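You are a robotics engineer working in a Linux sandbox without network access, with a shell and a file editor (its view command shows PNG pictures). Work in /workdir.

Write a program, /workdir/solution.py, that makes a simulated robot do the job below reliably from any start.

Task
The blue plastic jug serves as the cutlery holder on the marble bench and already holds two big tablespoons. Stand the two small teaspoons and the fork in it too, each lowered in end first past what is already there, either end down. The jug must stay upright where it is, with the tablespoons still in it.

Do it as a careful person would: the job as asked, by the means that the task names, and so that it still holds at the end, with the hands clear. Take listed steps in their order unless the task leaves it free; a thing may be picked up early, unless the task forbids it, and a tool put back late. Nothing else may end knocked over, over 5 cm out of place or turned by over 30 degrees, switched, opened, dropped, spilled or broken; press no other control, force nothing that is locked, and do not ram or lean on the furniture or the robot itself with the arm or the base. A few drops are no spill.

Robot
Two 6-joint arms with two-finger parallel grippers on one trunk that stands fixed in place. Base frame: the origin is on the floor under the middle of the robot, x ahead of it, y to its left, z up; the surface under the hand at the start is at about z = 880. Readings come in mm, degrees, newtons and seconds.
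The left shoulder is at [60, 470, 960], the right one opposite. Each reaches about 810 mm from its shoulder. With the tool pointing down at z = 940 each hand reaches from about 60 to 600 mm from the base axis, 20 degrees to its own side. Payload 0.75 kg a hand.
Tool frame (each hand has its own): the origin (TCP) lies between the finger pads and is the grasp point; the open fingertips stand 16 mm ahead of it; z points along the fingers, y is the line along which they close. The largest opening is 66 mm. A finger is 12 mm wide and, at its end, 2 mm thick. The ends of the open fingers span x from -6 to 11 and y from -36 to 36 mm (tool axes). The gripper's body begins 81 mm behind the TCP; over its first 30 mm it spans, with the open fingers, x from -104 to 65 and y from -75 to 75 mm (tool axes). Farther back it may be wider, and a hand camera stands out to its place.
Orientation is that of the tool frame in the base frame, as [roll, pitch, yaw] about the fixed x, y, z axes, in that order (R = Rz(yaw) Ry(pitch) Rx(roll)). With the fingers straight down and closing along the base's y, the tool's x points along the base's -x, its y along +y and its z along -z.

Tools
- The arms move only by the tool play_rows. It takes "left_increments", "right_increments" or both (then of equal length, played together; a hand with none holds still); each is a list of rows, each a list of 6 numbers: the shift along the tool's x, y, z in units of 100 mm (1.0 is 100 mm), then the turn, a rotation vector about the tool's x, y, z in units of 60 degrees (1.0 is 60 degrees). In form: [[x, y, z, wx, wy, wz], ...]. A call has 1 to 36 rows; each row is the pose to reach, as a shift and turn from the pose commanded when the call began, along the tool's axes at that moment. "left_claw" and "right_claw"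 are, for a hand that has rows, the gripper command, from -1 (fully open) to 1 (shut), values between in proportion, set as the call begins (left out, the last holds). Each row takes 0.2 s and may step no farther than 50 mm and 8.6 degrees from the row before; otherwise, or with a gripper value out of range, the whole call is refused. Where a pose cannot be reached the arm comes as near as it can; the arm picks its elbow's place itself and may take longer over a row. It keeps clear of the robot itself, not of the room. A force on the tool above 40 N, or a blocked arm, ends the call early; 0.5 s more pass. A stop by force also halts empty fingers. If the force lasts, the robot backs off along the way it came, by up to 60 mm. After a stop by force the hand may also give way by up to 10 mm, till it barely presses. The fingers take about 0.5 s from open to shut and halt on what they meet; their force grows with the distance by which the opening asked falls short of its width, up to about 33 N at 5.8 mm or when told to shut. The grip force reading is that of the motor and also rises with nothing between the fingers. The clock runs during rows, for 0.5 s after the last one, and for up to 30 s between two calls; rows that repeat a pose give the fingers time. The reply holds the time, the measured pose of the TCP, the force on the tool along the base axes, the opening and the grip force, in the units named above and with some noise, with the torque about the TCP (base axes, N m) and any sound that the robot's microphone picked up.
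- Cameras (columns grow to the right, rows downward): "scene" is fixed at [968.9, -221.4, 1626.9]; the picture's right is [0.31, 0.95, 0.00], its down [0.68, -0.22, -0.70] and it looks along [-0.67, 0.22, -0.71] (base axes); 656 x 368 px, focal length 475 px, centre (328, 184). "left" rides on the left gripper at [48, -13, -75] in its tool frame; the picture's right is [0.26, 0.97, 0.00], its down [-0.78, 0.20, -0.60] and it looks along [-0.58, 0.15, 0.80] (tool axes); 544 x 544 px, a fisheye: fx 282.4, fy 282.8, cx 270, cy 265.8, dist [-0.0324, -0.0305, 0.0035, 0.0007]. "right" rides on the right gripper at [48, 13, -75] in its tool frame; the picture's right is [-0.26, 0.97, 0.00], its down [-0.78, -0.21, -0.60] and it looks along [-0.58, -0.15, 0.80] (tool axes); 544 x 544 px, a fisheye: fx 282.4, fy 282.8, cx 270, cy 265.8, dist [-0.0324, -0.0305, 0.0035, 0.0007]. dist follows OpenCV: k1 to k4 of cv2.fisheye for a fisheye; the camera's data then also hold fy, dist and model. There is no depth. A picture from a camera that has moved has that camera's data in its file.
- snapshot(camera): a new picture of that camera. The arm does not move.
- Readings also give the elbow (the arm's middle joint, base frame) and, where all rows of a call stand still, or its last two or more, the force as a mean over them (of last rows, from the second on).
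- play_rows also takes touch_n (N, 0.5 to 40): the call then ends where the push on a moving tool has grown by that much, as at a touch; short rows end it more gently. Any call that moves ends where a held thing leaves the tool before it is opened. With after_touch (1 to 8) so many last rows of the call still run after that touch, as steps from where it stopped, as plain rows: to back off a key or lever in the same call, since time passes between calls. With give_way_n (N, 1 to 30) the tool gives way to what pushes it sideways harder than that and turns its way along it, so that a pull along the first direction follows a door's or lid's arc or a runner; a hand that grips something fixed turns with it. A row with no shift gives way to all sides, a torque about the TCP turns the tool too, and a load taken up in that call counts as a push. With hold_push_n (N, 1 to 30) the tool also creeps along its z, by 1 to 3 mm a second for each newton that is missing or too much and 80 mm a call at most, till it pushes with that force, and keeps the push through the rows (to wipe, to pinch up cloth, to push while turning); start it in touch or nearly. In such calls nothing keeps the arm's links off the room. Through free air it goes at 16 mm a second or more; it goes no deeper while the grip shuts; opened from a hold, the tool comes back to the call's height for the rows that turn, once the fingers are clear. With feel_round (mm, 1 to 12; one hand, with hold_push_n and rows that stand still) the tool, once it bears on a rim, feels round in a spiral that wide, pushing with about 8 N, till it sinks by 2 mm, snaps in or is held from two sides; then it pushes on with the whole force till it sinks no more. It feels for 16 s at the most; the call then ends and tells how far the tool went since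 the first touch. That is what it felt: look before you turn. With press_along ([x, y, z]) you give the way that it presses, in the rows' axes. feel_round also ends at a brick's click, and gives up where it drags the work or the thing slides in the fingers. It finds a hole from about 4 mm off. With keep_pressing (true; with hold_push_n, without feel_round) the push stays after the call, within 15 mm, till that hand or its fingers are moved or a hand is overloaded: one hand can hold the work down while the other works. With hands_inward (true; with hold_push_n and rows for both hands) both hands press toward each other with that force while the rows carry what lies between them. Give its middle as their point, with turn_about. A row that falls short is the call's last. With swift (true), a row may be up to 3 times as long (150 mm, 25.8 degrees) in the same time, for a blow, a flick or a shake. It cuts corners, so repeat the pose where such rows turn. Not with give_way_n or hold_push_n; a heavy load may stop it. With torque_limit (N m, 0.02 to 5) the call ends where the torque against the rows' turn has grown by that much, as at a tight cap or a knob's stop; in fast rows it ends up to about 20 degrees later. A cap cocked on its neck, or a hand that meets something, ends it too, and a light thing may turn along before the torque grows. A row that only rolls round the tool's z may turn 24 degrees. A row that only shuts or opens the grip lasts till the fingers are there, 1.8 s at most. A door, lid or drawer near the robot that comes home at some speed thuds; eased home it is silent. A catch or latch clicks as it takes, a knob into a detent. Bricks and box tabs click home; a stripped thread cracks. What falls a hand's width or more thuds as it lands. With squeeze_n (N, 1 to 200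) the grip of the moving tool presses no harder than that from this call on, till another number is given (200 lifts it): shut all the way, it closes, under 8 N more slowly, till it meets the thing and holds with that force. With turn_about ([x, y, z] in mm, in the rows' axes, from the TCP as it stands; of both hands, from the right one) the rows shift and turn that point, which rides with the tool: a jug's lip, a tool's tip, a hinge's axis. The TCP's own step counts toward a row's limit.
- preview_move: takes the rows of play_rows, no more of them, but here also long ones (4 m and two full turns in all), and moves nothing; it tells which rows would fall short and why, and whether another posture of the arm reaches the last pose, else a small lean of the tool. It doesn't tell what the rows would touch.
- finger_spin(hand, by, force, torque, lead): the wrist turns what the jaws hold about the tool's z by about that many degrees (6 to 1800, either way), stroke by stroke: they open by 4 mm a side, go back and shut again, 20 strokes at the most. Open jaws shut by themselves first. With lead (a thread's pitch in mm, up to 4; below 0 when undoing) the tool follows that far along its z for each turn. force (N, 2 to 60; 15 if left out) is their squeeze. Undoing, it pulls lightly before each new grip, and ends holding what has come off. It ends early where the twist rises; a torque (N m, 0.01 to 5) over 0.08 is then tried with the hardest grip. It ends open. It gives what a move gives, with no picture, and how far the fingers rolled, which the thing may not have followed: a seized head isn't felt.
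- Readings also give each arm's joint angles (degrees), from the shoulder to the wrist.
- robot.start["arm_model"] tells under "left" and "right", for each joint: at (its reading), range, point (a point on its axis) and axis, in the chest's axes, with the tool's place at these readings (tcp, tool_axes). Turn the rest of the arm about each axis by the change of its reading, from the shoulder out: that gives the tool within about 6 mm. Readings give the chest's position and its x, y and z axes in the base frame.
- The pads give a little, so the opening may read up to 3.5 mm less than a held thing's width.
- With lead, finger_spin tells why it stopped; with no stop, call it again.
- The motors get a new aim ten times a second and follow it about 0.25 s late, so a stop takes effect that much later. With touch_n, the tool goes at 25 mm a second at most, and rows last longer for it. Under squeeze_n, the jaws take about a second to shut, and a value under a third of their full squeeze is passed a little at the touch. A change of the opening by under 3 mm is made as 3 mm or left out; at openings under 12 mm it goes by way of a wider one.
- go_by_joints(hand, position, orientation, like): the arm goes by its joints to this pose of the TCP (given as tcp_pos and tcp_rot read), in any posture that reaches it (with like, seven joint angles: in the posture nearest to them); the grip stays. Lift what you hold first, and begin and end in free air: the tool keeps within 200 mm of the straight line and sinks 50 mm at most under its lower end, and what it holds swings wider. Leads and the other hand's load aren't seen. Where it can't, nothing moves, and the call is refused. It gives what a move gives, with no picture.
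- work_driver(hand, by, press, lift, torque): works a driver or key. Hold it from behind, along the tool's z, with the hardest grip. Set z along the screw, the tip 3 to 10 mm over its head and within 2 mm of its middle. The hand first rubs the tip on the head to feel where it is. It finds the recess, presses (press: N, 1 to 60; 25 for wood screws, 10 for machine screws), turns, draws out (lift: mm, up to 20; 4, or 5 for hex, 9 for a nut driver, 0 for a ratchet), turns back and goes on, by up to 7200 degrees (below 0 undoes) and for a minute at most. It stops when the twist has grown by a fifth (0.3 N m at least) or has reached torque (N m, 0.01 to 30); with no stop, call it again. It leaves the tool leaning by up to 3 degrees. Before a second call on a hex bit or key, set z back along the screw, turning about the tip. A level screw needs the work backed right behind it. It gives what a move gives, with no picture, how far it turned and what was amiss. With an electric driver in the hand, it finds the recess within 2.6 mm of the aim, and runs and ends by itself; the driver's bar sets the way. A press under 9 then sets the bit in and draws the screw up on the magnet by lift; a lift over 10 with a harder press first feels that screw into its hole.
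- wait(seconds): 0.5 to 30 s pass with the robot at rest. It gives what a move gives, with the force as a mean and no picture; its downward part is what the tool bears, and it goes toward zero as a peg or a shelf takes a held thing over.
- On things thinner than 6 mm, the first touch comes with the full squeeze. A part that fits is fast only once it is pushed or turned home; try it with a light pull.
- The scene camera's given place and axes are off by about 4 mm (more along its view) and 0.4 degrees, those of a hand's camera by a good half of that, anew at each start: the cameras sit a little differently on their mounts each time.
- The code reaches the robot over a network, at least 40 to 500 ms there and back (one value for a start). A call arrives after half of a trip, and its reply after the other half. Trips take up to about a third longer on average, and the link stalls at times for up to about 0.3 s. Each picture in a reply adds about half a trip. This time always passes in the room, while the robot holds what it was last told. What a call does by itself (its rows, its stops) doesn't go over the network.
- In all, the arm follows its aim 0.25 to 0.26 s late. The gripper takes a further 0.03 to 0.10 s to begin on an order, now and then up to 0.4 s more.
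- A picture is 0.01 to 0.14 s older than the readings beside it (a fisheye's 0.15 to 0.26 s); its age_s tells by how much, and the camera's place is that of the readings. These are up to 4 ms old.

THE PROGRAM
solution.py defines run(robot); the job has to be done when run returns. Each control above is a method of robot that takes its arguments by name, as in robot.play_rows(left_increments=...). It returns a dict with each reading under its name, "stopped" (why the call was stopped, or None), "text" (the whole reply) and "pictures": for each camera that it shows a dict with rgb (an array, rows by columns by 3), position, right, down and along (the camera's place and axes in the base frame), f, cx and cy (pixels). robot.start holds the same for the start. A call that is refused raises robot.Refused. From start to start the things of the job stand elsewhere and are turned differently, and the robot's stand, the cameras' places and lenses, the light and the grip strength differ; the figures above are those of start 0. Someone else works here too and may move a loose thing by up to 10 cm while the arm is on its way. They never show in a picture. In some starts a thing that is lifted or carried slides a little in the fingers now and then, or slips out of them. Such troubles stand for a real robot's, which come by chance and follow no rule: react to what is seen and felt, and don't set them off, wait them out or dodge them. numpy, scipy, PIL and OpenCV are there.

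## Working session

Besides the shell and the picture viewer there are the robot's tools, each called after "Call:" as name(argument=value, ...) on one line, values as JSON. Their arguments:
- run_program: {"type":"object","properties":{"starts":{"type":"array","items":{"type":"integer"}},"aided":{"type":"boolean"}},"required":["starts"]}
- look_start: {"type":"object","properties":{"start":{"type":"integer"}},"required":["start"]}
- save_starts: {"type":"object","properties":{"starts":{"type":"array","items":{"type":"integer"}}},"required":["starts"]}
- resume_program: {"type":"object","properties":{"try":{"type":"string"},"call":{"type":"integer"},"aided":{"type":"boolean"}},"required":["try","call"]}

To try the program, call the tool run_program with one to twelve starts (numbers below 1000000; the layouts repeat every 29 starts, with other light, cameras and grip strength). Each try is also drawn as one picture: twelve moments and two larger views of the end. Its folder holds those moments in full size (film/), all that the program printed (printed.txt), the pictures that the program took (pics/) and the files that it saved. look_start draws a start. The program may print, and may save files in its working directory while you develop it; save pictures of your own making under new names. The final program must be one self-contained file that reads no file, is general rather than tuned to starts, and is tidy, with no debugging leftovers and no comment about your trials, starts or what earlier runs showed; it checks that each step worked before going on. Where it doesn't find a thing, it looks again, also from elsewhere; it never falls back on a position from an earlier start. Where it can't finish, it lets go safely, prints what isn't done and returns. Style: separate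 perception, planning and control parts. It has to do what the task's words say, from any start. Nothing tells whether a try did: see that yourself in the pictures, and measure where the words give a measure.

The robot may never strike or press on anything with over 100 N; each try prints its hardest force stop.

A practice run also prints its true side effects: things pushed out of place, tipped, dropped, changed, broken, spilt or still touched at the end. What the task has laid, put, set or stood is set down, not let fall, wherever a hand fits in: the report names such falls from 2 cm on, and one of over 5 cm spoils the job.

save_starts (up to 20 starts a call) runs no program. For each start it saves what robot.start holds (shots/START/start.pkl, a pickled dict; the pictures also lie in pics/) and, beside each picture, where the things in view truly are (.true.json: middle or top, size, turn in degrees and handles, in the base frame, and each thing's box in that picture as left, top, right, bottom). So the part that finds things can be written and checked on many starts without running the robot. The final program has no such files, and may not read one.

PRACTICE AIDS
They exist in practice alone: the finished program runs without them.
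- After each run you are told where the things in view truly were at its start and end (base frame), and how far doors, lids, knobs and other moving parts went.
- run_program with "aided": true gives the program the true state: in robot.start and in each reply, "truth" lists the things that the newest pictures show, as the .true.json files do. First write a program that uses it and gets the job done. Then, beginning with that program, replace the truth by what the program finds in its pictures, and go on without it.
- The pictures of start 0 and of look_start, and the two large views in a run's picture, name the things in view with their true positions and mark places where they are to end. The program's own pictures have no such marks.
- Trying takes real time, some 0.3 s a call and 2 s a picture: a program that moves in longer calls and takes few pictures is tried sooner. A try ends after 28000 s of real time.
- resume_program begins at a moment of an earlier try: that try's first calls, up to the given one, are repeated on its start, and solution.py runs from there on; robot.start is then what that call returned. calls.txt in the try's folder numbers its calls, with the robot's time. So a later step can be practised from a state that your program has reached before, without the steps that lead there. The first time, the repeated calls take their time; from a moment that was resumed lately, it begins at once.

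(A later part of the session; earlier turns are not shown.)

```bash
cd /workdir; cat src/c_see2.py src/d_room.py
```

```text
def disc(radius):
    return cv2.getStructuringElement(cv2.MORPH_ELLIPSE, (2 * int(round(radius)) + 1,) * 2)


def blueness(view):
    """0 on grey things, about 1 on the jug, whether lit or shaded."""
    red, green, blue = cv2.GaussianBlur(view.rgb, (0, 0), 0.6).transpose(2, 0, 1)
    return np.clip(2.0 * (blue - np.maximum(red, 0.9 * green)) / (blue + 12.0), 0.0, 1.0)


def find_jug(view):
    """Foot of the jug's axis, where both its base and its mouth would lie on blue; None if unseen."""
    blue = cv2.morphologyEx(((blueness(view) > 0.6) * view.usable).astype(np.float32), cv2.MORPH_CLOSE, disc(3))
    cover = 0.0
    for height, radius in ((0.0, JUG_BASE_RADIUS), (JUG_HEIGHT, JUG_RIM_RADIUS)):
        grid = Grid(*WORK_AREA, 2.0, BENCH_Z + height)
        kernel = disc(radius / grid.cell).astype(np.float32)
        cover = cover + cv2.filter2D(view.sample(blue, view.project(grid.points)), -1, kernel / kernel.sum()) / 2
    if cover.max() < 0.6:
        return None
    return np.r_[grid.points[cover > cover.max() - 0.01][:, :2].mean(axis=0), BENCH_Z]


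def blue_excess(view):
    return 0.3 * (view.rgb[..., 2] - view.rgb[..., 0])


def fit_rim(view, near, reach):
    """Fit of the jug's rim within reach of a place, or None if it does not show there."""
    blue = blue_excess(view)
    span = reach + JUG_RIM_RADIUS + 10
    grid = Grid(near - span, near + span, 3.0, near[2])
    fits = []
    for guess in outline_guesses(edge_field(view, blue, grid), grid, JUG_RIM, [0.0], 3):
        fit = OutlineFit(guess, RIM_SPREAD)
        support = fit.add(view, blue, (10.0, 6.0, 3.0, 2.0))
        borne_out = np.nansum(support) > max(10, 0.4 * np.isfinite(support).sum())
        if borne_out and np.linalg.norm(fit.centre - near) < reach:
            fits.append((np.nansum(support), fit))
    return max(fits, key=lambda scored: scored[0])[1] if fits else None


def sector_points(radii, heights):
    """Points at the given radii and heights over the jug's foot, in a row for each sector."""
    return toward(SECTORS)[:, None] * np.reshape(radii, (-1, 1)) + np.multiply.outer(heights, UP)


def sample_sectors(view, rim, image, radii, heights):
    pixels = view.project(rim.centre - JUG_HEIGHT * UP + sector_points(radii, heights), rim.twist)
    return np.where(view.shows(pixels), view.sample(image, pixels), np.nan)


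def paleness(view):
    red, _, blue = cv2.GaussianBlur(view.rgb, (0, 0), 0.6).transpose(2, 0, 1)
    return red / (blue + 30)


def stem_sectors(view, rim):
    """Sectors where something pale, and narrower than a sheen, runs from inside the jug across its rim."""
    pale = sample_sectors(view, rim, paleness(view), np.arange(44.0, 57.0, 2.0), JUG_HEIGHT)
    pale = white_tophat(np.nan_to_num(pale), (15, 1), mode="wrap")
    return (maximum_filter1d(pale, 3, axis=0, mode="wrap") > 0.12).all(axis=1)


def occupied_sectors(view, rim):
    """Sectors where a pale handle leans toward the jug's wall, whether or not it reaches the rim."""
    pale = np.nan_to_num(sample_sectors(view, rim, paleness(view), np.linspace(38, 49, 7), np.linspace(88, 118, 7)))
    ridge = pale - (np.roll(pale, 5, axis=0) + np.roll(pale, -5, axis=0)) / 2
    return np.median(maximum_filter1d(ridge, 3, axis=0, mode="wrap"), axis=1) > 0.13


def new_side(before, after, expected):
    """The side nearest to the expected one that has become occupied, or None."""
    fresh = SECTORS[after & ~maximum_filter1d(before, 7, mode="wrap")]
    if len(fresh) < 2:
        return None
    nearest = fresh[np.abs(wrap(fresh - expected)).argmin()]
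    offsets = wrap(fresh - nearest)
    return nearest + offsets[np.abs(offsets) < 25].mean()


def handle_sectors(view, rim):
    """Sectors where the blue of a handle shows beside the jug."""
    blue = (blueness(view) > 0.7).astype(np.float32)
    body = sector_points([JUG_RIM_RADIUS + 5, JUG_BASE_RADIUS + 10], [0.0, -JUG_HEIGHT]).reshape(-1, 3)
    cv2.fillConvexPoly(blue, cv2.convexHull(view.project(rim.centre + body, rim.twist).astype(np.int32)), 0.0)
    shown = np.nansum(sample_sectors(view, rim, blue, *JUG_HANDLE.T), axis=1)
    return shown > max(3.0, 0.8 * shown.max())


def pale_contrast(view, points):
    """How much paler the outline round some points is than the blue about it."""
    outline = cv2.convexHull(np.round(8 * view.project(points)).astype(np.int32))
    zones = np.zeros_like(view.usable)
    cv2.polylines(zones, [outline], True, 1, 6, shift=3)
    cv2.fillConvexPoly(zones, outline, 2, shift=3)
    around, inside = (view.rgb[..., 0][zones * view.usable == zone] for zone in (1, 2))
    if min(len(around), len(inside)) < 25:
        return 0.0
    return (inside.mean() - around.mean()) * min(1.0, np.sqrt(len(inside) / 90))


def pivot_by_bowl(view, pose, hold):
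    contrast, pitch = max((pale_contrast(view, hold.pivoted(pitch, yaw).place(pose, TEASPOON_BOWL)), pitch)
                          for pitch, yaw in product(range(-10, 21), range(-5, 6)))
    return pitch if contrast > 15 and abs(pitch) > 1 else 0


def pivot_by_handle(view, pose, hold):
    """Edges of either sign count, so their directions are doubled, as the squares of complex numbers."""
    down, right = np.gradient(cv2.GaussianBlur(view.grey, (0, 0), 1.2))
    edges = (right + 1j * down) ** 2 / (right ** 2 + down ** 2 + 4.0) * view.usable
    edges = cv2.GaussianBlur(np.dstack([edges.real, edges.imag]).astype(np.float32), (0, 0), 2.5)
    points = hold.shape.points + [hold.shape.length / 2, 0.0, -1.5]
    near_end = points[:, 0] < 48
    points = points[near_end] - np.outer(np.arange(-12, 29, 1.5), [1, 0, 0])[:, None]
    outlines = points, points + 0.1 * np.cross(UP, hold.shape.normals[near_end])

    def support(turned):
        at, ahead = (view.project(turned.place(pose, outline)) for outline in outlines)
        along = np.angle((ahead - at) @ [1, 1j])
        return np.max(-(view.sample(edges, at) @ [1, 1j] * np.exp(-2j * along)).real.mean(axis=1))

    score, pitch = max((support(hold.pivoted(pitch, yaw)), pitch) for pitch, yaw in product(range(-8, 27), range(-7, 8)))
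    return pitch if score > 0.4 and pitch > 4 else 0


def find_pivot(view, pose, hold):
    """By how much a piece held over the jug has turned about the pinch; 0 if that does not show.

    A teaspoon's bowl shows against the jug's blue; of the fork, the handle's end is near the camera.
    """
    return (pivot_by_bowl if hold.shape is TEASPOON else pivot_by_handle)(view, pose, hold)


def bare_bench(view, grid):
    """Cells where the view shows plain marble; veins and cutlery, thin and bright, count as such."""
    pixels = view.project(grid.points)
    seen = view.shows(pixels)
    rgb = view.sample(cv2.GaussianBlur(view.rgb, (0, 0), 1.0), pixels) + 8.0
    light = rgb.mean(axis=2)
    tint = cv2.GaussianBlur(np.dstack([rgb[..., 0] - rgb[..., 2], 2 * rgb[..., 1] - rgb[..., 0] - rgb[..., 2]])
                            / light[..., None], (0, 0), 1.0)
    likely = seen & (light > 0.75 * np.percentile(light[seen], 75)) & (np.abs(tint).max(axis=2) < 0.3)
    if likely.sum() < 500:
        return np.zeros_like(seen)
    off_tint = np.abs(tint - np.median(tint[likely], axis=0)) / [0.13, 0.055]
    level = np.log(cv2.morphologyEx(light, cv2.MORPH_OPEN, disc(16 / grid.cell)))
    step = np.hypot(*np.gradient(cv2.GaussianBlur(level, (0, 0), 0.8))) / grid.cell
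    bare = seen & (off_tint.max(axis=2) < 1) & (light > 0.5 * np.median(light[likely])) & (step < 0.022)
    bare = cv2.morphologyEx(bare.astype(np.uint8), cv2.MORPH_OPEN, disc(14 / grid.cell))
    count, label, stats, _ = cv2.connectedComponentsWithStats(bare)
    return (bare > 0) & (stats[:, cv2.CC_STAT_AREA] * grid.cell ** 2 > 9000)[label]


def crowding(apart):
    """What it costs to lean two pieces toward sides that are this far apart."""
    return 8 * shortfall(np.abs(wrap(apart)), 75, 0)


class Jug:
    """The jug as an obstacle.  Until it has been looked into, every sector counts as taken."""

    FIELD_LOW, FIELD_SHAPE, FIELD_CELL = np.array([-171.0, -171.0, 0.0]), (115, 115, 92), 3.0

    def __init__(self, foot):
        self.foot, self.added, self.taken_sides = foot, [], []
        self.occupied = np.ones(len(SECTORS), bool)
        self.set_sectors(self.occupied, self.occupied)

    @property
    def rim(self):
        return self.foot + JUG_HEIGHT * UP

    def set_sectors(self, stems, handle):
        """A stem stands for a tablespoon, steep or slanting; where no handle showed, the stems hide it."""
        self.stems, self.handle = stems, handle
        outline = np.concatenate([np.linspace(a, b, 5) for a, b in zip(JUG_HANDLE, JUG_HANDLE[1:])])
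        points = [sector_points(*(outline + [out, 0]).T)[handle if handle.any() else stems] + UP * up
                  for out in (-3, 4) for up in (-3, 4)]
        for foot_radius, across in product(np.arange(-12.0, 30.0, 6.0), np.arange(-18.0, 19.0, 3.0)):
            run = np.array([JUG_RIM_RADIUS - 5 - foot_radius, JUG_HEIGHT])
            along = np.arange(0, TABLESPOON_LENGTH, 3.0)
            along = along[(across == 0) | (np.hypot((along - 30) / 30, across / 19) < 1)]
            line = [foot_radius, JUG_FLOOR] + np.outer(along, run / np.linalg.norm(run))
            points.append((sector_points(*line.T) + across * toward(SECTORS + 90)[:, None])[stems])
        points = np.concatenate([part.reshape(-1, 3) for part in points + self.added])
        free = np.ones(self.FIELD_SHAPE, bool)
        free[tuple(np.round((points - self.FIELD_LOW) / self.FIELD_CELL).astype(int).T)] = False
        self.field = (distance_transform_edt(free) * self.FIELD_CELL - 2.0).astype(np.float32)

    def add(self, points):
        """Count in a piece that now stands in the jug, given by points over its foot."""
        self.added.append(points)
        self.taken_sides.append(heading_of(points[points[:, 2].argmax()]))
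        self.set_sectors(self.stems, self.handle)

    def replace_last(self, points):
        del self.added[-1], self.taken_sides[-1]
        self.add(points)

    def to_stems(self, sides):
        """Angles from these sides to the nearest stem."""
        angles = np.c_[wrap(SECTORS[self.stems] - sides[:, None]), np.full(len(sides), 180.0)]
        return angles[np.arange(len(sides)), np.abs(angles).argmin(axis=1)]

    def side_costs(self, sides):
        """What it costs to lean a piece toward these sides, for the nearness of those that are taken."""
        return (4 * shortfall(np.abs(self.to_stems(sides)), 85, 30)
                + sum(crowding(sides - taken) for taken in self.taken_sides))

    def wall_distance(self, points):
        radius, height = level_distance(points, self.foot), points[..., 2] - self.foot[2]
        wall_height = np.clip(height, 0, JUG_HEIGHT)
        wall_radius = np.interp(wall_height, [0, JUG_HEIGHT], [JUG_BASE_RADIUS, JUG_RIM_RADIUS]) - JUG_WALL / 2
        return np.hypot(radius - wall_radius, height - wall_height) - JUG_WALL / 2

    def cutlery_distance(self, points):
        """Distance to what stands in the jug, and to its handle."""
        index = np.moveaxis((points - self.foot - self.FIELD_LOW) / self.FIELD_CELL, -1, 0)
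        return map_coordinates(self.field, index, order=1, cval=1000.0)

    def distance(self, points):
        return np.minimum(self.wall_distance(points), self.cutlery_distance(points))


class Room:
    """What is known of the bench: where it is bare, the jug, and the pieces that lie about."""

    def __init__(self):
        self.grid = Grid(*WORK_AREA, 3.0, BENCH_Z)
        self.votes = np.zeros(self.grid.points.shape[:2])
        self.jug, self.pieces = None, []
        self.front_edge = WORK_AREA[0][0]
        self.to_clutter = np.full(self.votes.shape, 1000.0)

    def take_in(self, view):
        """Let one more view vote on where the bench is bare; where the jug's blue hides it, it has no say."""
        pixels = view.project(self.grid.points)
        hidden = view.sample(cv2.dilate((blueness(view) > 0.6).astype(np.uint8), disc(4)), pixels) > 0
        seen, bare = view.shows(pixels) & ~hidden, bare_bench(view, self.grid)
        first_view = not self.votes.any()
        self.votes += np.where(bare, 1.0, -1.0) * seen * (1.0 if view.on_hand else 0.6)
        if view.on_hand or first_view:
            self._find_front_edge(view, seen, bare)
        self.update_clutter()

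    def _find_front_edge(self, view, seen, bare):
        first, columns = bare.argmax(axis=0), np.arange(bare.shape[1])
        edge = self.grid.points[first, columns]
        valid = (first > 5) & seen[first - 5, columns] & ((self.votes > 0).argmax(axis=0) > first - 25)
        if view.on_hand:
            valid &= np.abs(edge[:, 1] - view.position[1]) < 200
        if valid.sum() > 30:
            self.front_edge = np.median(edge[valid, 0])

    def note_jug(self, foot):
        if foot is not None and self.jug is None:
            self.jug = Jug(foot)
        elif foot is not None:
            self.jug.foot = foot

    def note_pieces(self, seen, around, within=100.0):
        """Replace the pieces known near a place, and earlier sightings of the same ones, by those seen now."""
        self.pieces = seen + [old for old in self.pieces if level_distance(old.centre, around) > within
                              and all(np.median(new.distance(old.spine())) > 30 for new in seen)]
        self.update_clutter()

    def may_hold(self, piece):
        """Whether a piece could lie there: on the bench, mostly on bare marble, and not under the jug."""
        spine = piece.spine()
        return (self.to_front_edge(piece.centre) > -20 and np.median(self.grid.read(self.to_clutter, spine)) > -25
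                and (self.jug is None or piece.distance(self.jug.foot) > JUG_BASE_RADIUS - 10))

    def sweep(self):
        """Places from which the whole bench within reach is seen, row by row."""
        (_, right), (far, left) = REACHED_AREA
        rows = np.arange(self.front_edge + 90, far - 40, 160)
        sides = np.linspace(left - 80, right + 80, 7)
        return [np.array([x, y, BENCH_Z]) for row, x in enumerate(rows) for y in sides[::(-1) ** row]]

    def update_clutter(self):
        points = self.grid.points
        known = (self.votes > 0) | (self.to_front_edge(points) < 30)
        for piece in self.pieces:
            known |= piece.distance(points) < 35
        if self.jug is not None:
            known |= level_distance(points, self.jug.foot) < JUG_HANDLE_REACH
        self.to_clutter = (distance_transform_edt(known) - distance_transform_edt(~known)) * self.grid.cell

    def to_front_edge(self, points):
        return points[..., 0] - self.front_edge

    def clutter_distance(self, points):
        out, over = self.grid.read(self.to_clutter, points), points[..., 2] - BENCH_Z - CLUTTER_HEIGHT
        return np.hypot(np.maximum(out, 0), np.maximum(over, 0)) + np.minimum(np.maximum(out, over), 0)

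    def things_distance(self, points):
        distance = self.clutter_distance(points)
        return distance if self.jug is None else np.minimum(distance, self.jug.distance(points))

    def distance(self, points):
        return np.minimum(self.things_distance(points), points[..., 2] - BENCH_Z)

    def pieces_distance(self, points, besides):
        over = np.maximum(points[..., 2] - BENCH_Z - 2 * PIECE_Z, 0)
        distance = np.full(over.shape, 1000.0)
        for piece in self.pieces:
            if piece is not besides:
                distance = np.minimum(distance, np.hypot(np.maximum(piece.distance(points) - 12, 0), over))
        return distance
```

```bash
cd /workdir; cat src/f_arm.py src/g_route.py
```

```text
# ----------------------------------------------------------------------------------------------
# Planning
# ----------------------------------------------------------------------------------------------

FULL_OPENING = 66.0
GRASP_OPENING = 36.0
ROLLED_OPENING = 16.0
RELEASE_OPENING = 22.0
END_GRIPS = {"teaspoon": 19.0, "fork": 68.0}
LOOK_HEIGHTS = (100.0, 45.0)
CAMERA_FROM_TIP = np.array([44.0, 0.0, -91.0])
ENTRY_HEIGHT = 150.0
CHECKED_HEIGHTS = (2.0, 15.0, 30.0, 50.0, 75.0, 110.0, ENTRY_HEIGHT)
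DESCENT_STOPS = (ENTRY_HEIGHT, 110.0, 75.0, 45.0, 26.0)
LAST_LEAN = 3.0
MIN_WRIST_BEND = 8.0
STRETCHED_ELBOW = 56.0
FINGERTIP_BALLS = 16

# How a piece may stand when it is let go: its foot's distance from the jug's axis, its lean toward the
# wall, its slant toward the tablespoons, and a cost.  A steep teaspoon tends to slide along the wall;
# with a slant it slides the way where the tablespoons' stems soon stop it.
STANCES = {"teaspoon": [(14, 12, 0, 0.6), (18, 11.5, 0, 0.0), (21, 10.5, 0, 0.5), (21, 10.5, 2, 0.2),
                        (24, 9, 0, 3.0), (24, 9, 4, 0.8), (27, 7, 0, 9.0), (27, 7, 5, 1.8)],
           "fork": [(13, 11.5, 0, 0.3), (17, 10, 0, 0.0), (22, 8, 0, 0.2), (26, 7, 0, 0.5), (22, 6, 0, 1.2)]}
LONGEST_SLIDE = 115.0

# Weight, wanted gap and needed gap for the fingertips, the rest of the hand and the piece.
WALL_MARGINS = ((4, 8, 1), (4, 14, 2), (4, 8, 1))
CUTLERY_MARGINS = ((2, 5, -3), (4, 14, -2), (8, 7, -7))


class Kinematics:
    """One arm's geometry.  Joint vectors leave out the idle third reading and may be stacks."""

    def __init__(self, start, hand):
        model = start["arm_model"][hand]
        points = np.array([*model["point"], model["tcp"]]) + start["chest position"]
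        self.shoulder = points[1]
        self.sense = np.sign(model["axis"][0][2])
        self.limits = np.delete(np.array(model["range"], float), 2, axis=0)
        self.limits[4, 0] = MIN_WRIST_BEND
        links = np.diff(points[[1, 3, 5, -1]], axis=0)
        self.lengths = np.linalg.norm(links, axis=1)
        upper_arm = rot_z(-self.sense * model["at"][0]) @ links[0]
        self.crook = np.degrees(np.arctan2(upper_arm[0], upper_arm[2])) - model["at"][1]

    def chain(self, joints):
        """Elbow, wrist and the tool's pose."""
        q = np.moveaxis(joints, -1, 0)
        base = rot_z(self.sense * q[0])
        forearm = base @ rot_y(q[1] + q[2])
        axes = forearm @ rot_z(self.sense * q[3]) @ rot_y(q[4]) @ rot_z(self.sense * q[5])
        elbow = self.shoulder + (base @ rot_y(q[1] + self.crook))[..., 2] * self.lengths[0]
        wrist = elbow + forearm[..., 2] * self.lengths[1]
        return elbow, wrist, Pose(wrist + axes[..., 2] * self.lengths[2], axes)

    def pose(self, joints):
        return self.chain(joints)[2]

    def solve(self, pose):
        """Joints for a pose with the elbow up and the wrist bent forward; NaN where out of reach."""
        upper, fore, hand = self.lengths
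        wrist = pose.position - pose.axes[..., 2] * hand - self.shoulder
        cosine = (np.sum(wrist ** 2, axis=-1) - upper ** 2 - fore ** 2) / (2 * upper * fore)
        elbow = np.arccos(np.where(np.abs(cosine) <= 1, cosine, np.nan))
        pitch = (np.arctan2(np.hypot(wrist[..., 0], wrist[..., 1]), wrist[..., 2])
                 - np.arctan2(fore * np.sin(elbow), upper + fore * cosine))
        base, pitch, elbow = heading_of(wrist), np.degrees(pitch), np.degrees(elbow)
        rest = transposed(rot_z(base) @ rot_y(pitch + elbow)) @ pose.axes
        return np.stack([self.sense * base, pitch - self.crook, elbow + self.crook,
                         self.sense * heading_of(rest[..., 2]),
                         np.degrees(np.arccos(np.clip(rest[..., 2, 2], -1, 1))),
                         self.sense * heading_of(rest[..., 2, :] * [-1, 1, 1])], -1)

    def slack(self, joints):
        """Degrees to the nearest joint limit, the stretched elbow or the straight wrist."""
        room = np.minimum(joints - self.limits[:, 0], self.limits[:, 1] - joints).min(axis=-1)
        return np.nan_to_num(np.minimum(room, joints[..., 2] - self.crook - 8.0), nan=-180.0)

    def line(self, start, goal, step):
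        """Joints along the straight way between two poses."""
        swing = turn_vector(goal.axes @ start.axes.T)
        count = max(np.linalg.norm(goal.position - start.position) / step, np.linalg.norm(swing) / 4.0)
        share = np.linspace(0, 1, int(count) + 2)[1:, None]
        return self.solve(Pose(start.position + share * (goal.position - start.position),
                               turn(share * swing) @ start.axes))


def box_balls(low, high, radius):
    """Balls (centre, radius) that fill a box."""
    spans = [np.linspace(a + radius, b - radius, int(np.ceil((b - a) / (1.8 * radius) - 0.15)))
             for a, b in zip(low, high)]
    centres = np.column_stack(combinations(*spans))
    return np.c_[centres, np.full(len(centres), radius * 1.15)]


@lru_cache
def gripper_balls(camera_side, opening):
    """The gripper as balls in tool axes, the fingertips first."""
    balls = []
    for z, side in product((14, 8, 1, -7, -16, -26, -37, -49, -62, -72), (-1, 1)):
        edges = finger_corners(np.array([z]), opening, side).reshape(2, 2, 3)
        radius = max(abs(edges[0, 1, 1] - edges[0, 0, 1]) / 2, 2.0)
        balls.extend(np.c_[edges.mean(axis=1) + [[radius, 0, 0], [-radius, 0, 0]], [1.15 * radius] * 2])
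    return np.concatenate([balls, box_balls((-24, -75, -111), (24, 75, -81), 14),
                           box_balls((-110, -21, -143), (-56, 21, -97), 12),
                           box_balls((-60, -21, -115), (-24, 21, -86), 10),
                           box_balls((28, 13 * camera_side - 11, -112), (65, 13 * camera_side + 11, -75), 9),
                           [(0, 0, -130, 42), (-40, 0, -135, 28), (0, 0, -165, 42), (0, 0, -200, 48)]])


@dataclass
class Hold:
    """A piece in the fingers: its handle's end and its axes, the first toward the head, in tool axes."""
    grasp: "Grasp"
    end: np.ndarray
    axes: np.ndarray

    @property
    def shape(self):
        return self.grasp.shape

    def at(self, from_handle_end):
        return self.end + np.asarray(from_handle_end, float)[..., None] * self.axes[:, 0]

    @property
    def foot(self):
        """The end that goes into the jug first."""
        return self.at(self.shape.solid_length)

    def pivoted(self, pitch, yaw=0.0):
        """The hold once the piece has turned about the pinch."""
        pinch, swing = self.at(self.grasp.from_end), rot_y(pitch) @ rot_x(yaw)
        return Hold(self.grasp, pinch + swing @ (self.end - pinch), swing @ self.axes)

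    def place(self, pose, piece_points):
        return pose.place(self.end + piece_points @ self.axes.T)

    def balls(self):
        """The piece as small balls round its outline."""
        outline = self.shape.points[::4] + [self.shape.length / 2, 0, 0]
        outline[:, 0] = np.minimum(outline[:, 0], self.shape.solid_length - 3)
        outline[:, 1] -= np.clip(outline[:, 1], -3, 3)
        return np.c_[self.end + outline @ self.axes.T, np.full(len(outline), 3.0)]


@dataclass
class Body:
    """An arm with its gripper at some opening and perhaps a piece in it."""
    kinematics: Kinematics
    camera: np.ndarray
    opening: float = FULL_OPENING
    hold: Hold = None

    def balls(self, joints):
        """Centres and radii of the balls that make up the hand, what it holds and the forearm."""
        elbow, wrist, pose = self.kinematics.chain(joints)
        hand = gripper_balls(np.sign(self.camera[1]), round(self.opening))
        if self.hold is not None:
            hand = np.r_[hand, self.hold.balls()]
        forearm = wrist[..., None, :] + np.linspace(0, 1, 6)[:, None] * (elbow - wrist)[..., None, :]
        return np.concatenate([pose.place(hand[:, :3]), forearm], axis=-2), np.r_[hand[:, 3], [45.0] * 6]

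    def gaps(self, joints, distance):
        """Each ball's gap to the things that a distance function describes."""
        centres, radii = self.balls(np.nan_to_num(joints))
        return distance(centres) - radii

    def clearance(self, joints, distance):
        return self.gaps(joints, distance).min(axis=-1)


def joint_path(kinematics, corners, step):
    """Joint vectors along straight legs in joint space, `step` mm or a few degrees apart."""
    path = []
    for start, goal in zip(corners, corners[1:]):
        trace = kinematics.pose(np.linspace(start, goal, 33))
        shift = np.linalg.norm(np.diff(trace.position, axis=0), axis=1).max()
        swing = np.linalg.norm(turn_vector(trace.axes[1:] @ transposed(trace.axes[:-1])), axis=1).max()
        count = 32 * max(shift / step, swing / 5.0, np.abs(goal - start).max() / 32 / 7.0)
        path.extend(np.linspace(start, goal, int(count) + 2)[1:] if count > 0.01 else [])
    return np.array(path or [corners[-1]])


def within_row_limits(kinematics, path):
    """The path from its second posture on, with steps that are too long for one row divided up."""
    poses = kinematics.pose(path)
    shift = np.linalg.norm(np.diff(poses.position, axis=0), axis=1)
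    swing = np.linalg.norm(turn_vector(poses.axes[1:] @ transposed(poses.axes[:-1])), axis=1)
    parts = np.maximum(shift / 42.0, swing / 7.5).astype(int) + 1
    return np.concatenate([np.linspace(a, b, count + 1)[1:] for a, b, count in zip(path, path[1:], parts)])


def carrying_cost(body, room, joints):
    """What it costs to hold a piece high, or where it could bounce off the bench if it slipped."""
    if body.hold is None:
        return 0.0
    load = body.kinematics.pose(joints).place(body.hold.at([body.hold.shape.length / 2]))[..., 0, :]
    height = load[..., 2] - BENCH_Z
    return np.nan_to_num(height / 250 + (np.maximum(45 + 0.3 * height - room.to_front_edge(load), 0) / 40) ** 2)


def plan_route(body, room, start, goal):
    """Corners of a clear way between two postures that keeps a load over the bench, or None."""
    kinematics = body.kinematics

    def raised(joints):
        pose = kinematics.pose(joints)
        options = np.r_[kinematics.solve(pose.shifted(np.outer([50, 110, 180], UP))),
                        joints - np.outer([12, 26], [0, 1, 0, 0, 0, 0])]
        return [joints, *options[kinematics.slack(options) > 1]]

    def leg(a, b):
        joints = np.linspace(a, b, int(np.abs(b - a).max() / 3) + 3)
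        pose = kinematics.pose(joints)
        gap = body.clearance(joints, room.distance)
        trouble = (np.maximum(45 - gap, 0) / 8) ** 2 + stretch_cost(joints) + carrying_cost(body, room, joints)
        length = np.linalg.norm(np.diff(pose.position, axis=0), axis=1).sum() + np.abs(b - a).max()
        return np.array([length * (1 + trouble.mean()), gap.min()])

    least = min(15.0, *(body.clearance(np.array([start, goal]), room.distance) - 4))
    firsts, lasts = [(a, leg(start, a)) for a in raised(start)], [(b, leg(b, goal)) for b in raised(goal)]
    routes = []
    for (a, first), (b, last) in product(firsts, lasts):
        costs, gaps = np.transpose([first, leg(a, b), last])
        if gaps.min() >= least:
            routes.append((costs.sum(), [start, a, b, goal]))
    return min(routes, key=lambda route: route[0])[1] if routes else None


def full_costs(costs, check):
    """Costs with the part that `check` works out, for the options that may turn out best; the rest are endless."""
    order = np.argsort(costs)
    order = order[np.isfinite(costs[order])]
    total = np.full(len(costs), np.inf)
    for first in range(0, len(order), 100):
        batch = order[first:first + 100]
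        if costs[batch[0]] > total.min():
            break
        total[batch] = costs[batch] + check(batch)
    return total


def cheapest(costs, check):
    """Cost and index of the best option, or None; `check` gives the part that is dear to work out."""
    total = full_costs(costs, check)
    return (total.min(), total.argmin()) if np.isfinite(total).any() else None


def forbid(condition):
    return np.where(condition, np.inf, 0.0)


def largest_step(joints):
    """For each of a stack of joint paths, the most that a joint turns in one step."""
    return np.abs(np.diff(joints, axis=1)).max(axis=(1, 2))


def shortfall(value, wanted, needed):
    """Cost that is 0 from the wanted value on, grows to 1 at the needed one and is endless below."""
    return (np.maximum(wanted - value, 0) / (wanted - needed)) ** 2 + forbid(~(value >= needed))


def stretch_cost(joints):
    """What it costs to straighten the elbow; there the joints' friction reads as a large force."""
    return np.maximum((STRETCHED_ELBOW - np.nan_to_num(joints[..., 2])) / 14, 0) ** 3


def plan_look(body, room, start, target, eyes, eye_costs, aim_angles, travel_cost=1 / 150):
    """Cost and joints of the best posture to view a target from one of the given camera places.

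    The aim angle is how far from the tool's z, toward the fingers, the target is to show.  With a
    piece in the fingers it is also to show off to the side, where the piece does not hide it.
    """
    eye, heading, aim = combinations(range(len(eyes)), np.arange(0, 360, 15), aim_angles)
    eye = eye.astype(int)
    sight = (target - eyes) / np.linalg.norm(target - eyes, axis=1, keepdims=True)
    tilt = np.cross(-UP, sight)
    tilt *= np.degrees(1 / np.sinc(np.arccos(np.clip(-sight[:, 2:], -1, 1)) / np.pi))
    aside = 0.0 if body.hold is None else 15.0 * np.sign(body.camera[1])
    axes = turn(tilt)[eye] @ leaning_tool(heading, 0.0) @ rot_x(aside) @ rot_y(aim)
    joints = body.kinematics.solve(Pose.putting(body.camera, eyes[eye], axes))
    costs = (np.asarray(eye_costs)[eye] + shortfall(body.kinematics.slack(joints), 20, 4) + stretch_cost(joints)
             + carrying_cost(body, room, joints) + np.nan_to_num(np.abs(joints - start).max(axis=1)) * travel_cost)
    best = cheapest(costs, lambda batch: 2 * shortfall(body.clearance(joints[batch], room.distance), 45, 18))
    return best and (best[0], joints[best[1]])
```

```bash
cd /workdir; cat src/h_grasp.py src/m_control.py
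```

```text
def plan_bench_look(body, room, start, target, slant=0.0):
    """A look down on a place of the bench, from about `slant` to one side, that the jug does not hide."""
    side, out, height = combinations(np.arange(0, 360, 45), (60, 120, 170), (235, 280))
    eyes = target + np.r_[[235 * UP, 280 * UP], toward(side) * out[:, None] + np.outer(height, UP)]
    costs = ((level_distance(eyes, target) - slant) / 120) ** 2 + (eyes[:, 2] - BENCH_Z - 235) / 150
    if room.jug is not None:
        rays = target + np.linspace(0.1, 0.8, 15)[:, None, None] * (eyes - target)
        costs += 3 * shortfall(room.jug.distance(rays).min(axis=0), 50, -5)
    return plan_look(body, room, start, target, eyes, costs, (8.0, 18.0))


def plan_jug_look(body, room, start, sideways_cost, travel_cost=1 / 150):
    """A look into the jug; the cost given is that of a camera 70 mm off its axis."""
    side, out, height = combinations(np.arange(0, 360, 30), (15, 45, 75, 110, 150), (180, 210, 240, 275))
    eyes = room.jug.rim + toward(side) * out[:, None] + np.outer(height, UP)
    costs = sideways_cost * (out / 70) ** 2 + (height - 180) / 250
    return plan_look(body, room, start, room.jug.rim, eyes, costs, (5.0,), travel_cost)


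@dataclass(frozen=True)
class Grasp:
    """A pinch by the edges, so far from the handle's end, with the tool leaning along the piece.

    To spare the arm some reach the tool may come rolled about the piece.  Little of that is left at
    the bench, where the higher finger would pass over the thin handle.
    """
    shape: Shape
    from_end: float
    lean: float
    spin: float = 0.0
    roll: float = 0.0

    def pose(self, centre, heading, height=0.0, back=0.0):
        """The tool's pose for a piece that lies there, with the fingertips on the bench or so far up and back."""
        tip = np.array([4.0 + np.clip(0.4 * self.lean, -7, 7), 0.0, 16.0])
        frame = rot_z(heading) @ rot_x(self.roll * np.interp(height, [0, LOOK_HEIGHTS[0]], [0.25, 1])) @ rot_z(self.spin)
        at = centre + (self.from_end - self.shape.length / 2) * toward(heading) - PIECE_Z * UP
        return Pose.putting(tip, at + frame @ [-back, 0.0, height], frame @ leaning_tool(0.0, self.lean))

    def look_pose(self, centre, heading, height):
        """A pose on the way there, set back so that the camera sees the piece's near end too."""
        tail = self.shape.length - self.from_end if self.spin else self.from_end
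        camera = leaning_tool(0.0, self.lean) @ CAMERA_FROM_TIP
        back = tail + 15 + camera[0] + (height + camera[2]) * np.tan(np.radians(self.lean - 15))
        return self.pose(centre, heading, height, max(back, 0.0))

    def hold(self):
        pose = self.pose(np.array([self.shape.length / 2, 0.0, 0.0]), 0.0)
        return Hold(self, -pose.position @ pose.axes, pose.axes.T)


def end_grasps(shape):
    """Grasps on the wide part of the handle that leave the head sticking out ahead of the fingers."""
    return [Grasp(shape, END_GRIPS[shape.name], lean) for lean in (48.0, 43.0, 37.0)]


def middle_grasps(shape):
    """Grasps for moving a piece about on the bench, each with a cost for being askew."""
    options = product((0.38, 0.5), (0, 15, -15, 30, -30, 42), (0, 180), (0, 16, -16, 30, -30))
    return [((lean / 35) ** 2 + (roll / 13) ** 2, Grasp(shape, share * shape.length, lean, spin, roll))
            for share, lean, spin, roll in options]


def grasp_costs(body, room, grasp, centres, headings, besides):
    """For pieces lying at the given places: the cost of reach, and a function for that of clearance."""
    pose = grasp.pose(centres, headings)
    way = [pose.shifted(-10 * UP), pose.shifted(45 * UP),
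           *(grasp.look_pose(centres, headings, height) for height in LOOK_HEIGHTS[::-1])]
    joints = np.stack([body.kinematics.solve(stop) for stop in way], 1)
    costs = (shortfall(body.kinematics.slack(joints).min(axis=1), 16, 4) + stretch_cost(joints).max(axis=1)
             + shortfall(room.to_front_edge(pose.position), 30, 8)
             + forbid(~(largest_step(joints) < 45)))
    empty = replace(body, opening=GRASP_OPENING, hold=None)

    def clearance_costs(batch):
        low = body.kinematics.solve(pose[batch])
        stops = np.concatenate([low[:, None], joints[batch, 1:]], 1)
        return (3 * shortfall(empty.clearance(stops, room.jug.distance).min(axis=1), 30, 5)
                + 4 * shortfall(empty.clearance(stops, room.clutter_distance).min(axis=1), 25, -20)
                + 2 * shortfall(empty.clearance(low, partial(room.pieces_distance, besides=besides)), 15, 0))

    return costs, clearance_costs


def grasp_cost(body, room, grasp, piece):
    best = cheapest(*grasp_costs(body, room, grasp, piece.centre[None], np.array([piece.heading]), piece))
    return best[0] if best else np.inf


def free_spots(room, shape, besides):
    """Centres, headings and costs of places where a piece could be laid down."""
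    x, y, headings = combinations(*(np.arange(low, high, 30) for low, high in zip(*WORK_AREA)),
                                  np.arange(0, 360, 15))
    centres = np.c_[x, y, np.full(len(x), BENCH_Z + PIECE_Z)]
    spines = centres[:, None] + np.linspace(-0.5, 0.5, 5)[:, None] * shape.length * toward(headings)[:, None]
    gaps = np.min([room.things_distance(spines), room.pieces_distance(spines, besides),
                   room.to_front_edge(spines)], axis=(0, 2))
    costs = shortfall(gaps, 70, 35) + forbid(room.grid.read(room.votes, spines).min(axis=1) < 0.3)
    if room.jug is not None:
        costs += forbid(level_distance(centres, room.jug.foot) < JUG_HANDLE_REACH)
    free = np.isfinite(costs)
    return centres[free], headings[free], costs[free]


def plan_spot(room, piece, laying, taking, spent):
    """Cost and place of the best free spot near a piece, for the (body, grasp) pairs that lay and take it.

    It must differ from the spent spots, and should stay in reach if the piece lands a little farther off.
    """
    centres, headings, costs = free_spots(room, piece.shape, piece)
    if not len(costs):
        return None
    costs = costs + level_distance(centres, piece.centre) / 300 + np.abs(wrap(headings - piece.heading)) / 360
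    for spot in spent:
        costs += forbid((level_distance(centres, spot.centre) < 40) & (np.abs(wrap(headings - spot.heading)) < 20))
    parts = [grasp_costs(body, room, grasp, centres, headings, piece) for body, grasp in (laying, taking)]
    body, grasp = taking
    farther = centres + 20 * toward(heading_of(centres - body.kinematics.shoulder))
    costs += np.minimum(grasp_costs(body, room, grasp, farther, headings, piece)[0], 4.0)
    best = cheapest(costs + 2 * sum(reach for reach, _ in parts),
                    lambda batch: sum(check(batch) for _, check in parts))
    return best and (best[0], Piece(piece.shape, centres[best[1]], headings[best[1]]))


def way_out(pose):
    """The two poses by which open fingers leave a piece that stands in the jug."""
    back = pose.shifted(-25 * pose.axes[..., 2])
    return back, back.shifted(50 * UP)


@dataclass
class Placing:
    """How a held piece goes into the jug; the fields may be stacks.

    Its foot comes straight down on a place over the jug's foot.  The tool ends with the given axes;
    higher up it is swung from them, which spares the arm some reach.
    """
    foot: np.ndarray
    axes: np.ndarray
    swing: np.ndarray
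    side: float
    cost: float

    def __getitem__(self, index):
        return Placing(self.foot[index], self.axes[index], self.swing[index], self.side[index], self.cost[index])

    def pose(self, hold, jug_foot, above):
        above = np.asarray(above, float)[..., None]
        swing = np.interp(above, [50, ENTRY_HEIGHT], [0, 1]) * self.swing
        return Pose.putting(hold.foot, jug_foot + self.foot + above * UP, turn(swing) @ self.axes)

    def joints(self, body, rim, above, twist=np.zeros(3)):
        """Joints for these heights, making up for as much of the tool's twist as the arm can."""
        pose = self.pose(body.hold, rim - JUG_HEIGHT * UP, above)
        ways = [body.kinematics.solve(pose.untwisted(share * twist)) for share in (1.0, 0.5, 0.0)]
        return max(ways, key=lambda joints: min(body.kinematics.slack(joints).min(), 0.0))

    def resting(self, shape, side):
        """Points along the piece once its top has tipped against the wall on that side."""
        rise = min(shape.solid_length, JUG_HEIGHT)
        run = (JUG_RIM_RADIUS - 5) * toward(side) - self.foot * [1, 1, 0] + rise * UP
        along = np.linspace(0, shape.solid_length, 60)[:, None] * run / np.linalg.norm(run)
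        return np.concatenate([self.foot + along[:count] + across * toward(side + 90)
                               for across, count in ((0, 60), (-9, 16), (9, 16))])


def placing_options(kinematics, jug, hold):
    """Placings that the arm can reach, each with the swing that suits it best, and their costs so far."""
    stances = np.array(STANCES[hold.shape.name])
    side, stance, spin = combinations(np.arange(0, 360, 10), range(len(stances)), (-40, -25, -12, 0, 12, 25, 40))
    radius, lean, slant, costs = stances[stance.astype(int)].T
    to_stems = jug.to_stems(side)
    tilt = toward(side + 90) * lean[:, None] - toward(side) * (np.sign(to_stems) * slant)[:, None]
    axes = turn(tilt) @ rot_z(side + spin + 180) @ rot_y(90) @ hold.axes.T
    costs = costs + (spin / 45) ** 2 + jug.side_costs(side) + forbid((slant > 0) & (np.abs(to_stems) > LONGEST_SLIDE))
    options = Placing(toward(side) * radius[:, None] + JUG_FLOOR * UP, axes, np.zeros_like(tilt), side, costs)
    options = options[np.isfinite(costs)]
    options = options[kinematics.slack(kinematics.solve(options.pose(hold, jug.foot, 0))) > 0]
    back, around = combinations((0, 16, 30), (-30, 0, 30))
    swings = np.outer(back, toward(heading_of(jug.foot - kinematics.shoulder) - 90)) + np.outer(around, UP)
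    costs = []
    for swing in swings:
        swung = replace(options, swing=swing)
        joints = np.stack([kinematics.solve(swung.pose(hold, jug.foot, above)) for above in CHECKED_HEIGHTS], 1)
        costs.append(shortfall(kinematics.slack(joints).min(axis=1), 14, 3) + forbid(~(largest_step(joints) < 35))
                     + stretch_cost(joints).max(axis=1) + np.sum((swing / [40, 40, 60]) ** 2))
    no_way_out = kinematics.slack(kinematics.solve(way_out(options.pose(hold, jug.foot, 0))[1])) < 0
    return replace(options, swing=swings[np.argmin(costs, axis=0)], cost=options.cost + np.min(costs, 0) + no_way_out)


def plan_placing(body, room, hold):
    """The best way to lower the piece, leaning so that its top will tip to a free wall; None if there is none."""
    jug, options = room.jug, placing_options(body.kinematics, room.jug, hold)
    empty, piece = replace(body, opening=RELEASE_OPENING, hold=None), hold.balls()

    def clearance_costs(batch):
        poses = [options[batch].pose(hold, jug.foot, above) for above in CHECKED_HEIGHTS[:-1]]
        joints = np.stack([body.kinematics.solve(pose) for pose in poses], 1)
        hand, radii = empty.balls(joints)
        load = np.stack([pose.place(piece[:, :3]) for pose in poses], 1)
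        total = 4 * shortfall(empty.clearance(joints[:, 0], room.clutter_distance), 20, -20)
        for distance, margins in ((jug.wall_distance, WALL_MARGINS), (jug.cutlery_distance, CUTLERY_MARGINS)):
            gaps = (distance(hand) - radii).min(axis=1)
            parts = gaps[:, :FINGERTIP_BALLS], gaps[:, FINGERTIP_BALLS:], distance(load).min(axis=1) - piece[:, 3]
            for part, (weight, wanted, needed) in zip(parts, margins):
                total += weight * shortfall(part.min(axis=1), wanted, needed)
        return total

    costs = full_costs(options.cost, clearance_costs)
    found = np.isfinite(costs)
    if not found.any():
        return None
    options = replace(options, cost=costs)[found]
    leaving_room = 0.0
    if hold.shape is TEASPOON and not jug.added:
        leaving_room = np.min(options.cost + 1.5 * crowding(options.side - options.side[:, None]), axis=1)
    return options[np.argmin(options.cost + leaving_room)]


@dataclass
class Move:
    """What to do next with a piece: take it this way, and lay it on a spot or, with none, put it in the jug."""
    cost: float
    hand: str
    grasp: Grasp
    spot: Piece = None


def approach(hand, grasp):
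    """What grasps have in common if they see a piece from much the same side."""
    return hand, grasp.from_end, grasp.spin


def plan_move(bodies, room, piece, spent, failures):
    """The best move for a piece, or None, given the spots tried for it and a count of failed approaches."""

    def taking_cost(hand, grasp):
        return grasp_cost(bodies[hand], room, grasp, piece) + 2.0 * failures[approach(hand, grasp)] ** 2

    restaging_cost = 3.0 * (1 + len(spent))
    placings = {(hand, grasp): plan_placing(body, room, grasp.hold())
                for hand, body in bodies.items() for grasp in end_grasps(piece.shape)}
    placings = {key: placing.cost for key, placing in placings.items() if placing}
    moves = [Move(cost + taking_cost(*key), *key) for key, cost in placings.items()]
    if placings and min(move.cost for move in moves) > min(placings.values()) + restaging_cost:
        finals = {approach(*key): key for key in sorted(placings, key=placings.get, reverse=True)}
        for hand, body in bodies.items():
            takes = [(cost + taking_cost(hand, grasp), grasp) for cost, grasp in middle_grasps(piece.shape)]
            takes = [take for take in sorted(takes, key=lambda take: take[0])[:5] if np.isfinite(take[0])]
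            for (cost, grasp), final in product(takes, finals.values()):
                if spot := plan_spot(room, piece, (body, grasp), (bodies[final[0]], final[1]), [piece, *spent]):
                    moves.append(Move(cost + spot[0] + placings[final] + restaging_cost, hand, grasp, spot[1]))
    return min((move for move in moves if np.isfinite(move.cost)), key=lambda move: move.cost, default=None)


# ----------------------------------------------------------------------------------------------
# Control
# ----------------------------------------------------------------------------------------------

JOINT_GRAIN = 0.12
NARROWEST_HANDLE = 2.5
WIDEST_HANDLE = 13.0
MAX_RESUMES = 5


class Setback(Exception):
    """A step did not work; the job can go on from a fresh look."""


class ForceStop(Setback):
    """The arm was stopped because it read too great a force."""


class Arm:
    """Moves one arm along joint paths, aiming ahead of each joint by the lag that its friction causes."""

    def __init__(self, robot, hand):
        self.robot, self.hand, self.reading = robot, hand, robot.start
        self.kinematics = Kinematics(robot.start, hand)
        camera = (robot.start["pictures"][hand]["position"] - self.pose.position) @ self.pose.axes
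        self.body = Body(self.kinematics, camera)
        self.rest_joints = self.kinematics.solve(Pose(self.kinematics.shoulder + [230, 0, 200], leaning_tool(0, 0)))
        self.aim = self.joints
        self.lag = np.outer([-1, 1], [0.3, 0.95, 0.6, 0.3, 0.35, 0.3])

    @property
    def pose(self):
        axes = Rotation.from_euler("xyz", self.reading[self.hand + "_tcp_rot"], degrees=True).as_matrix()
        return Pose(np.array(self.reading[self.hand + "_tcp_pos"], float), axes)

    @property
    def joints(self):
        return np.delete(np.array(self.reading[self.hand + "_joint angles"], float), 2)

    @property
    def width(self):
        return self.reading[self.hand + "_gripper_width"]

    def look(self):
        return View(self.robot.snapshot(camera=self.hand)["pictures"][self.hand], self.pose, self.width)

    def reset_aim(self):
        """Make the commanded pose known again by commanding the one that the arm has."""
        self.aim = self.joints
        pose = self.kinematics.pose(self.aim)
        try:
            self.reading = self.robot.go_by_joints(
                hand=self.hand, position=pose.position.tolist(),
                orientation=Rotation.from_matrix(pose.axes).as_euler("xyz", degrees=True).tolist(),
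                like=list(self.reading[self.hand + "_joint angles"]))
        except self.robot.Refused:
            self.aim = self.joints

    def rear_up(self):
        """Lift the hand from wherever it starts by leaning the whole arm back."""
        self.follow(joint_path(self.kinematics, [self.joints, self.joints - [0, 12, 0, 0, 0, 0]], 30.0), free=False)
        self.reset_aim()

    def follow(self, path, free=True):
        """Play a joint path; in free air, what is left of the error corrects the lag."""
        start, stretch, aims = self.joints, np.zeros(6), []
        ahead = self.aim - start
        for joints, step in zip(path, np.diff(np.vstack([start, path]), axis=0)):
            stretch = np.where(step * stretch < 0, step, stretch + step)
            ahead = np.where(np.abs(stretch) > JOINT_GRAIN, np.where(stretch > 0, self.lag[1], self.lag[0]), ahead)
            aims.append(joints + ahead)
        self._play(np.array(aims + aims[-1:]))
        fell_short = (path[-1] - self.joints) * stretch > 0
        went_one_way = np.isclose(stretch, path[-1] - start) & (np.abs(self.joints - start) > JOINT_GRAIN)
        telling = (np.abs(stretch) > 1.5) | (np.abs(stretch) > JOINT_GRAIN) & (fell_short | went_one_way)
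        for joint in np.flatnonzero(telling & free):
            self.lag[int(stretch[joint] > 0), joint] = np.clip((self.aim - self.joints)[joint], -2.5, 2.5)

    def _play(self, aims):
        """Command these postures in turn.  A stretched arm that its own friction has stopped carries on."""
        if not (self.kinematics.slack(aims) > -MIN_WRIST_BEND + 1).all():
            raise Setback(f"the {self.hand} arm cannot reach that far")
        for _ in range(MAX_RESUMES):
            try:
                return self._play_as_rows(aims)
            except ForceStop:
                if self.joints[2] > STRETCHED_ELBOW:
                    raise
                aims = aims[np.abs(aims - self.joints).max(axis=1).argmin():]
        return self._play_as_rows(aims)

    def _play_as_rows(self, aims):
        aims = within_row_limits(self.kinematics, np.vstack([self.aim, aims]))
        while len(aims):
            start, poses = self.kinematics.pose(self.aim), self.kinematics.pose(aims[:36])
            swings = turn_vector(start.axes.T @ poses.axes)
            count = np.argmax(np.r_[np.linalg.norm(swings, axis=1), 180] > 120)
            rows = np.c_[(poses.position - start.position) @ start.axes / 100, swings / 60][:count]
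            self.aim, aims = aims[count - 1], aims[count:]
            self._send(rows.tolist())

    def _send(self, rows, **more):
        try:
            self.reading = self.robot.play_rows(**{self.hand + "_increments": rows}, **more)
            trouble = self.reading["stopped"] or next((key for key in self.reading if "out of reach" in key), None)
        except self.robot.Refused as refusal:
            trouble = str(refusal)
        if trouble:
            self.reset_aim()
            if "left the tool" in trouble:
                self.body.hold = None
            raise (ForceStop if "force" in trouble else Setback)(f"the {self.hand} arm stopped: {trouble}")

    def go(self, goal, room):
        corners = plan_route(self.body, room, self.joints, goal)
        if corners is None:
            raise Setback(f"there is no clear way for the {self.hand} arm")
        self.follow(joint_path(self.kinematics, corners, 32.0 if self.body.hold is None else 24.0))

    def slide(self, pose, step=12.0, free=True):
        """Move the tool straight to a pose."""
        self.follow(self.kinematics.line(self.kinematics.pose(self.joints), pose, step), free)

    def come_down(self, pose):
        """Bring the tool to just above a pose, with every joint already sliding the way that leads down."""
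        self.slide(pose.shifted(32 * UP), 8.0)
        for height in (22.0, 14.0):
            if self.pose.position[2] > pose.position[2] + height + 2.0:
                self.slide(pose.shifted(height * UP), 8.0)

    def touch_down(self, pose, give=14.0, push=7.0):
        """Lower the tool step by step until something holds it back, then take most of the push off.

        The joints stick and slip, so only a lag beyond those that the tool has lately made up counts,
        and only once the upward force reads as much as `push`.
        """
        def height():
            return self.pose.position[2] - pose.position[2]

        def aim_at(goal):
            self._play(np.array([self.kinematics.solve(pose.shifted(goal * UP)) + lead] * 2))

        lead = self.aim - self.kinematics.solve(pose.shifted(height() * UP))
        lag, free_lag = 0.0, 4.5
        for goal in np.arange(height() - 2.0, -give, -2.0):
            try:
                aim_at(goal)
            except ForceStop:
                return
            earlier, lag = lag, height() - goal
            if lag < earlier + 0.8:
                free_lag = max(free_lag - 1.2, earlier, lag)
            elif lag > free_lag + 3.3 and self.reading[self.hand + "_ft_force"][2] > push:
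                aim_at(goal + lag - free_lag - 1.0)
                return

    def follow_within_reach(self, path):
        if count := np.argmin(np.r_[self.kinematics.slack(path) > -2, False]):
            self.follow(path[:count], free=False)

    def lean_over(self, side):
        """Lean a held piece that stands on its foot a little farther toward a side."""
        pose, foot = self.kinematics.pose(self.joints), self.body.hold.foot
        leaning = Pose.putting(foot, pose.place(foot[None])[0], turn(LAST_LEAN * toward(side + 90)) @ pose.axes)
        self.follow_within_reach(self.kinematics.line(pose, leaning, 2.0))

    def withdraw(self):
        """Draw the open fingers back along themselves, then up as far as the arm reaches."""
        back, up = way_out(self.pose)
        self.follow_within_reach(np.r_[self.kinematics.line(self.pose, back, 7.0), self.kinematics.line(back, up, 10.0)])

    def grip(self, opening, rows=4):
        self._send([[0.0] * 6] * rows, **{self.hand + "_claw": 1 - 2 * opening / FULL_OPENING})
        self.body.opening = opening or self.width

    def pinch(self, hold):
        self.grip(0.0, rows=6)
        self.body.hold = hold

    def let_go(self, opening=RELEASE_OPENING):
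        self.grip(opening, rows=5)
        self.body.hold = None

    def holds(self):
        """Whether the fingers are shut on something as wide as a handle."""
        return self.body.hold is not None and NARROWEST_HANDLE < self.width < WIDEST_HANDLE

    def check_hold(self):
        if not self.holds():
            raise Setback(f"the {self.hand} hand holds no handle")
```

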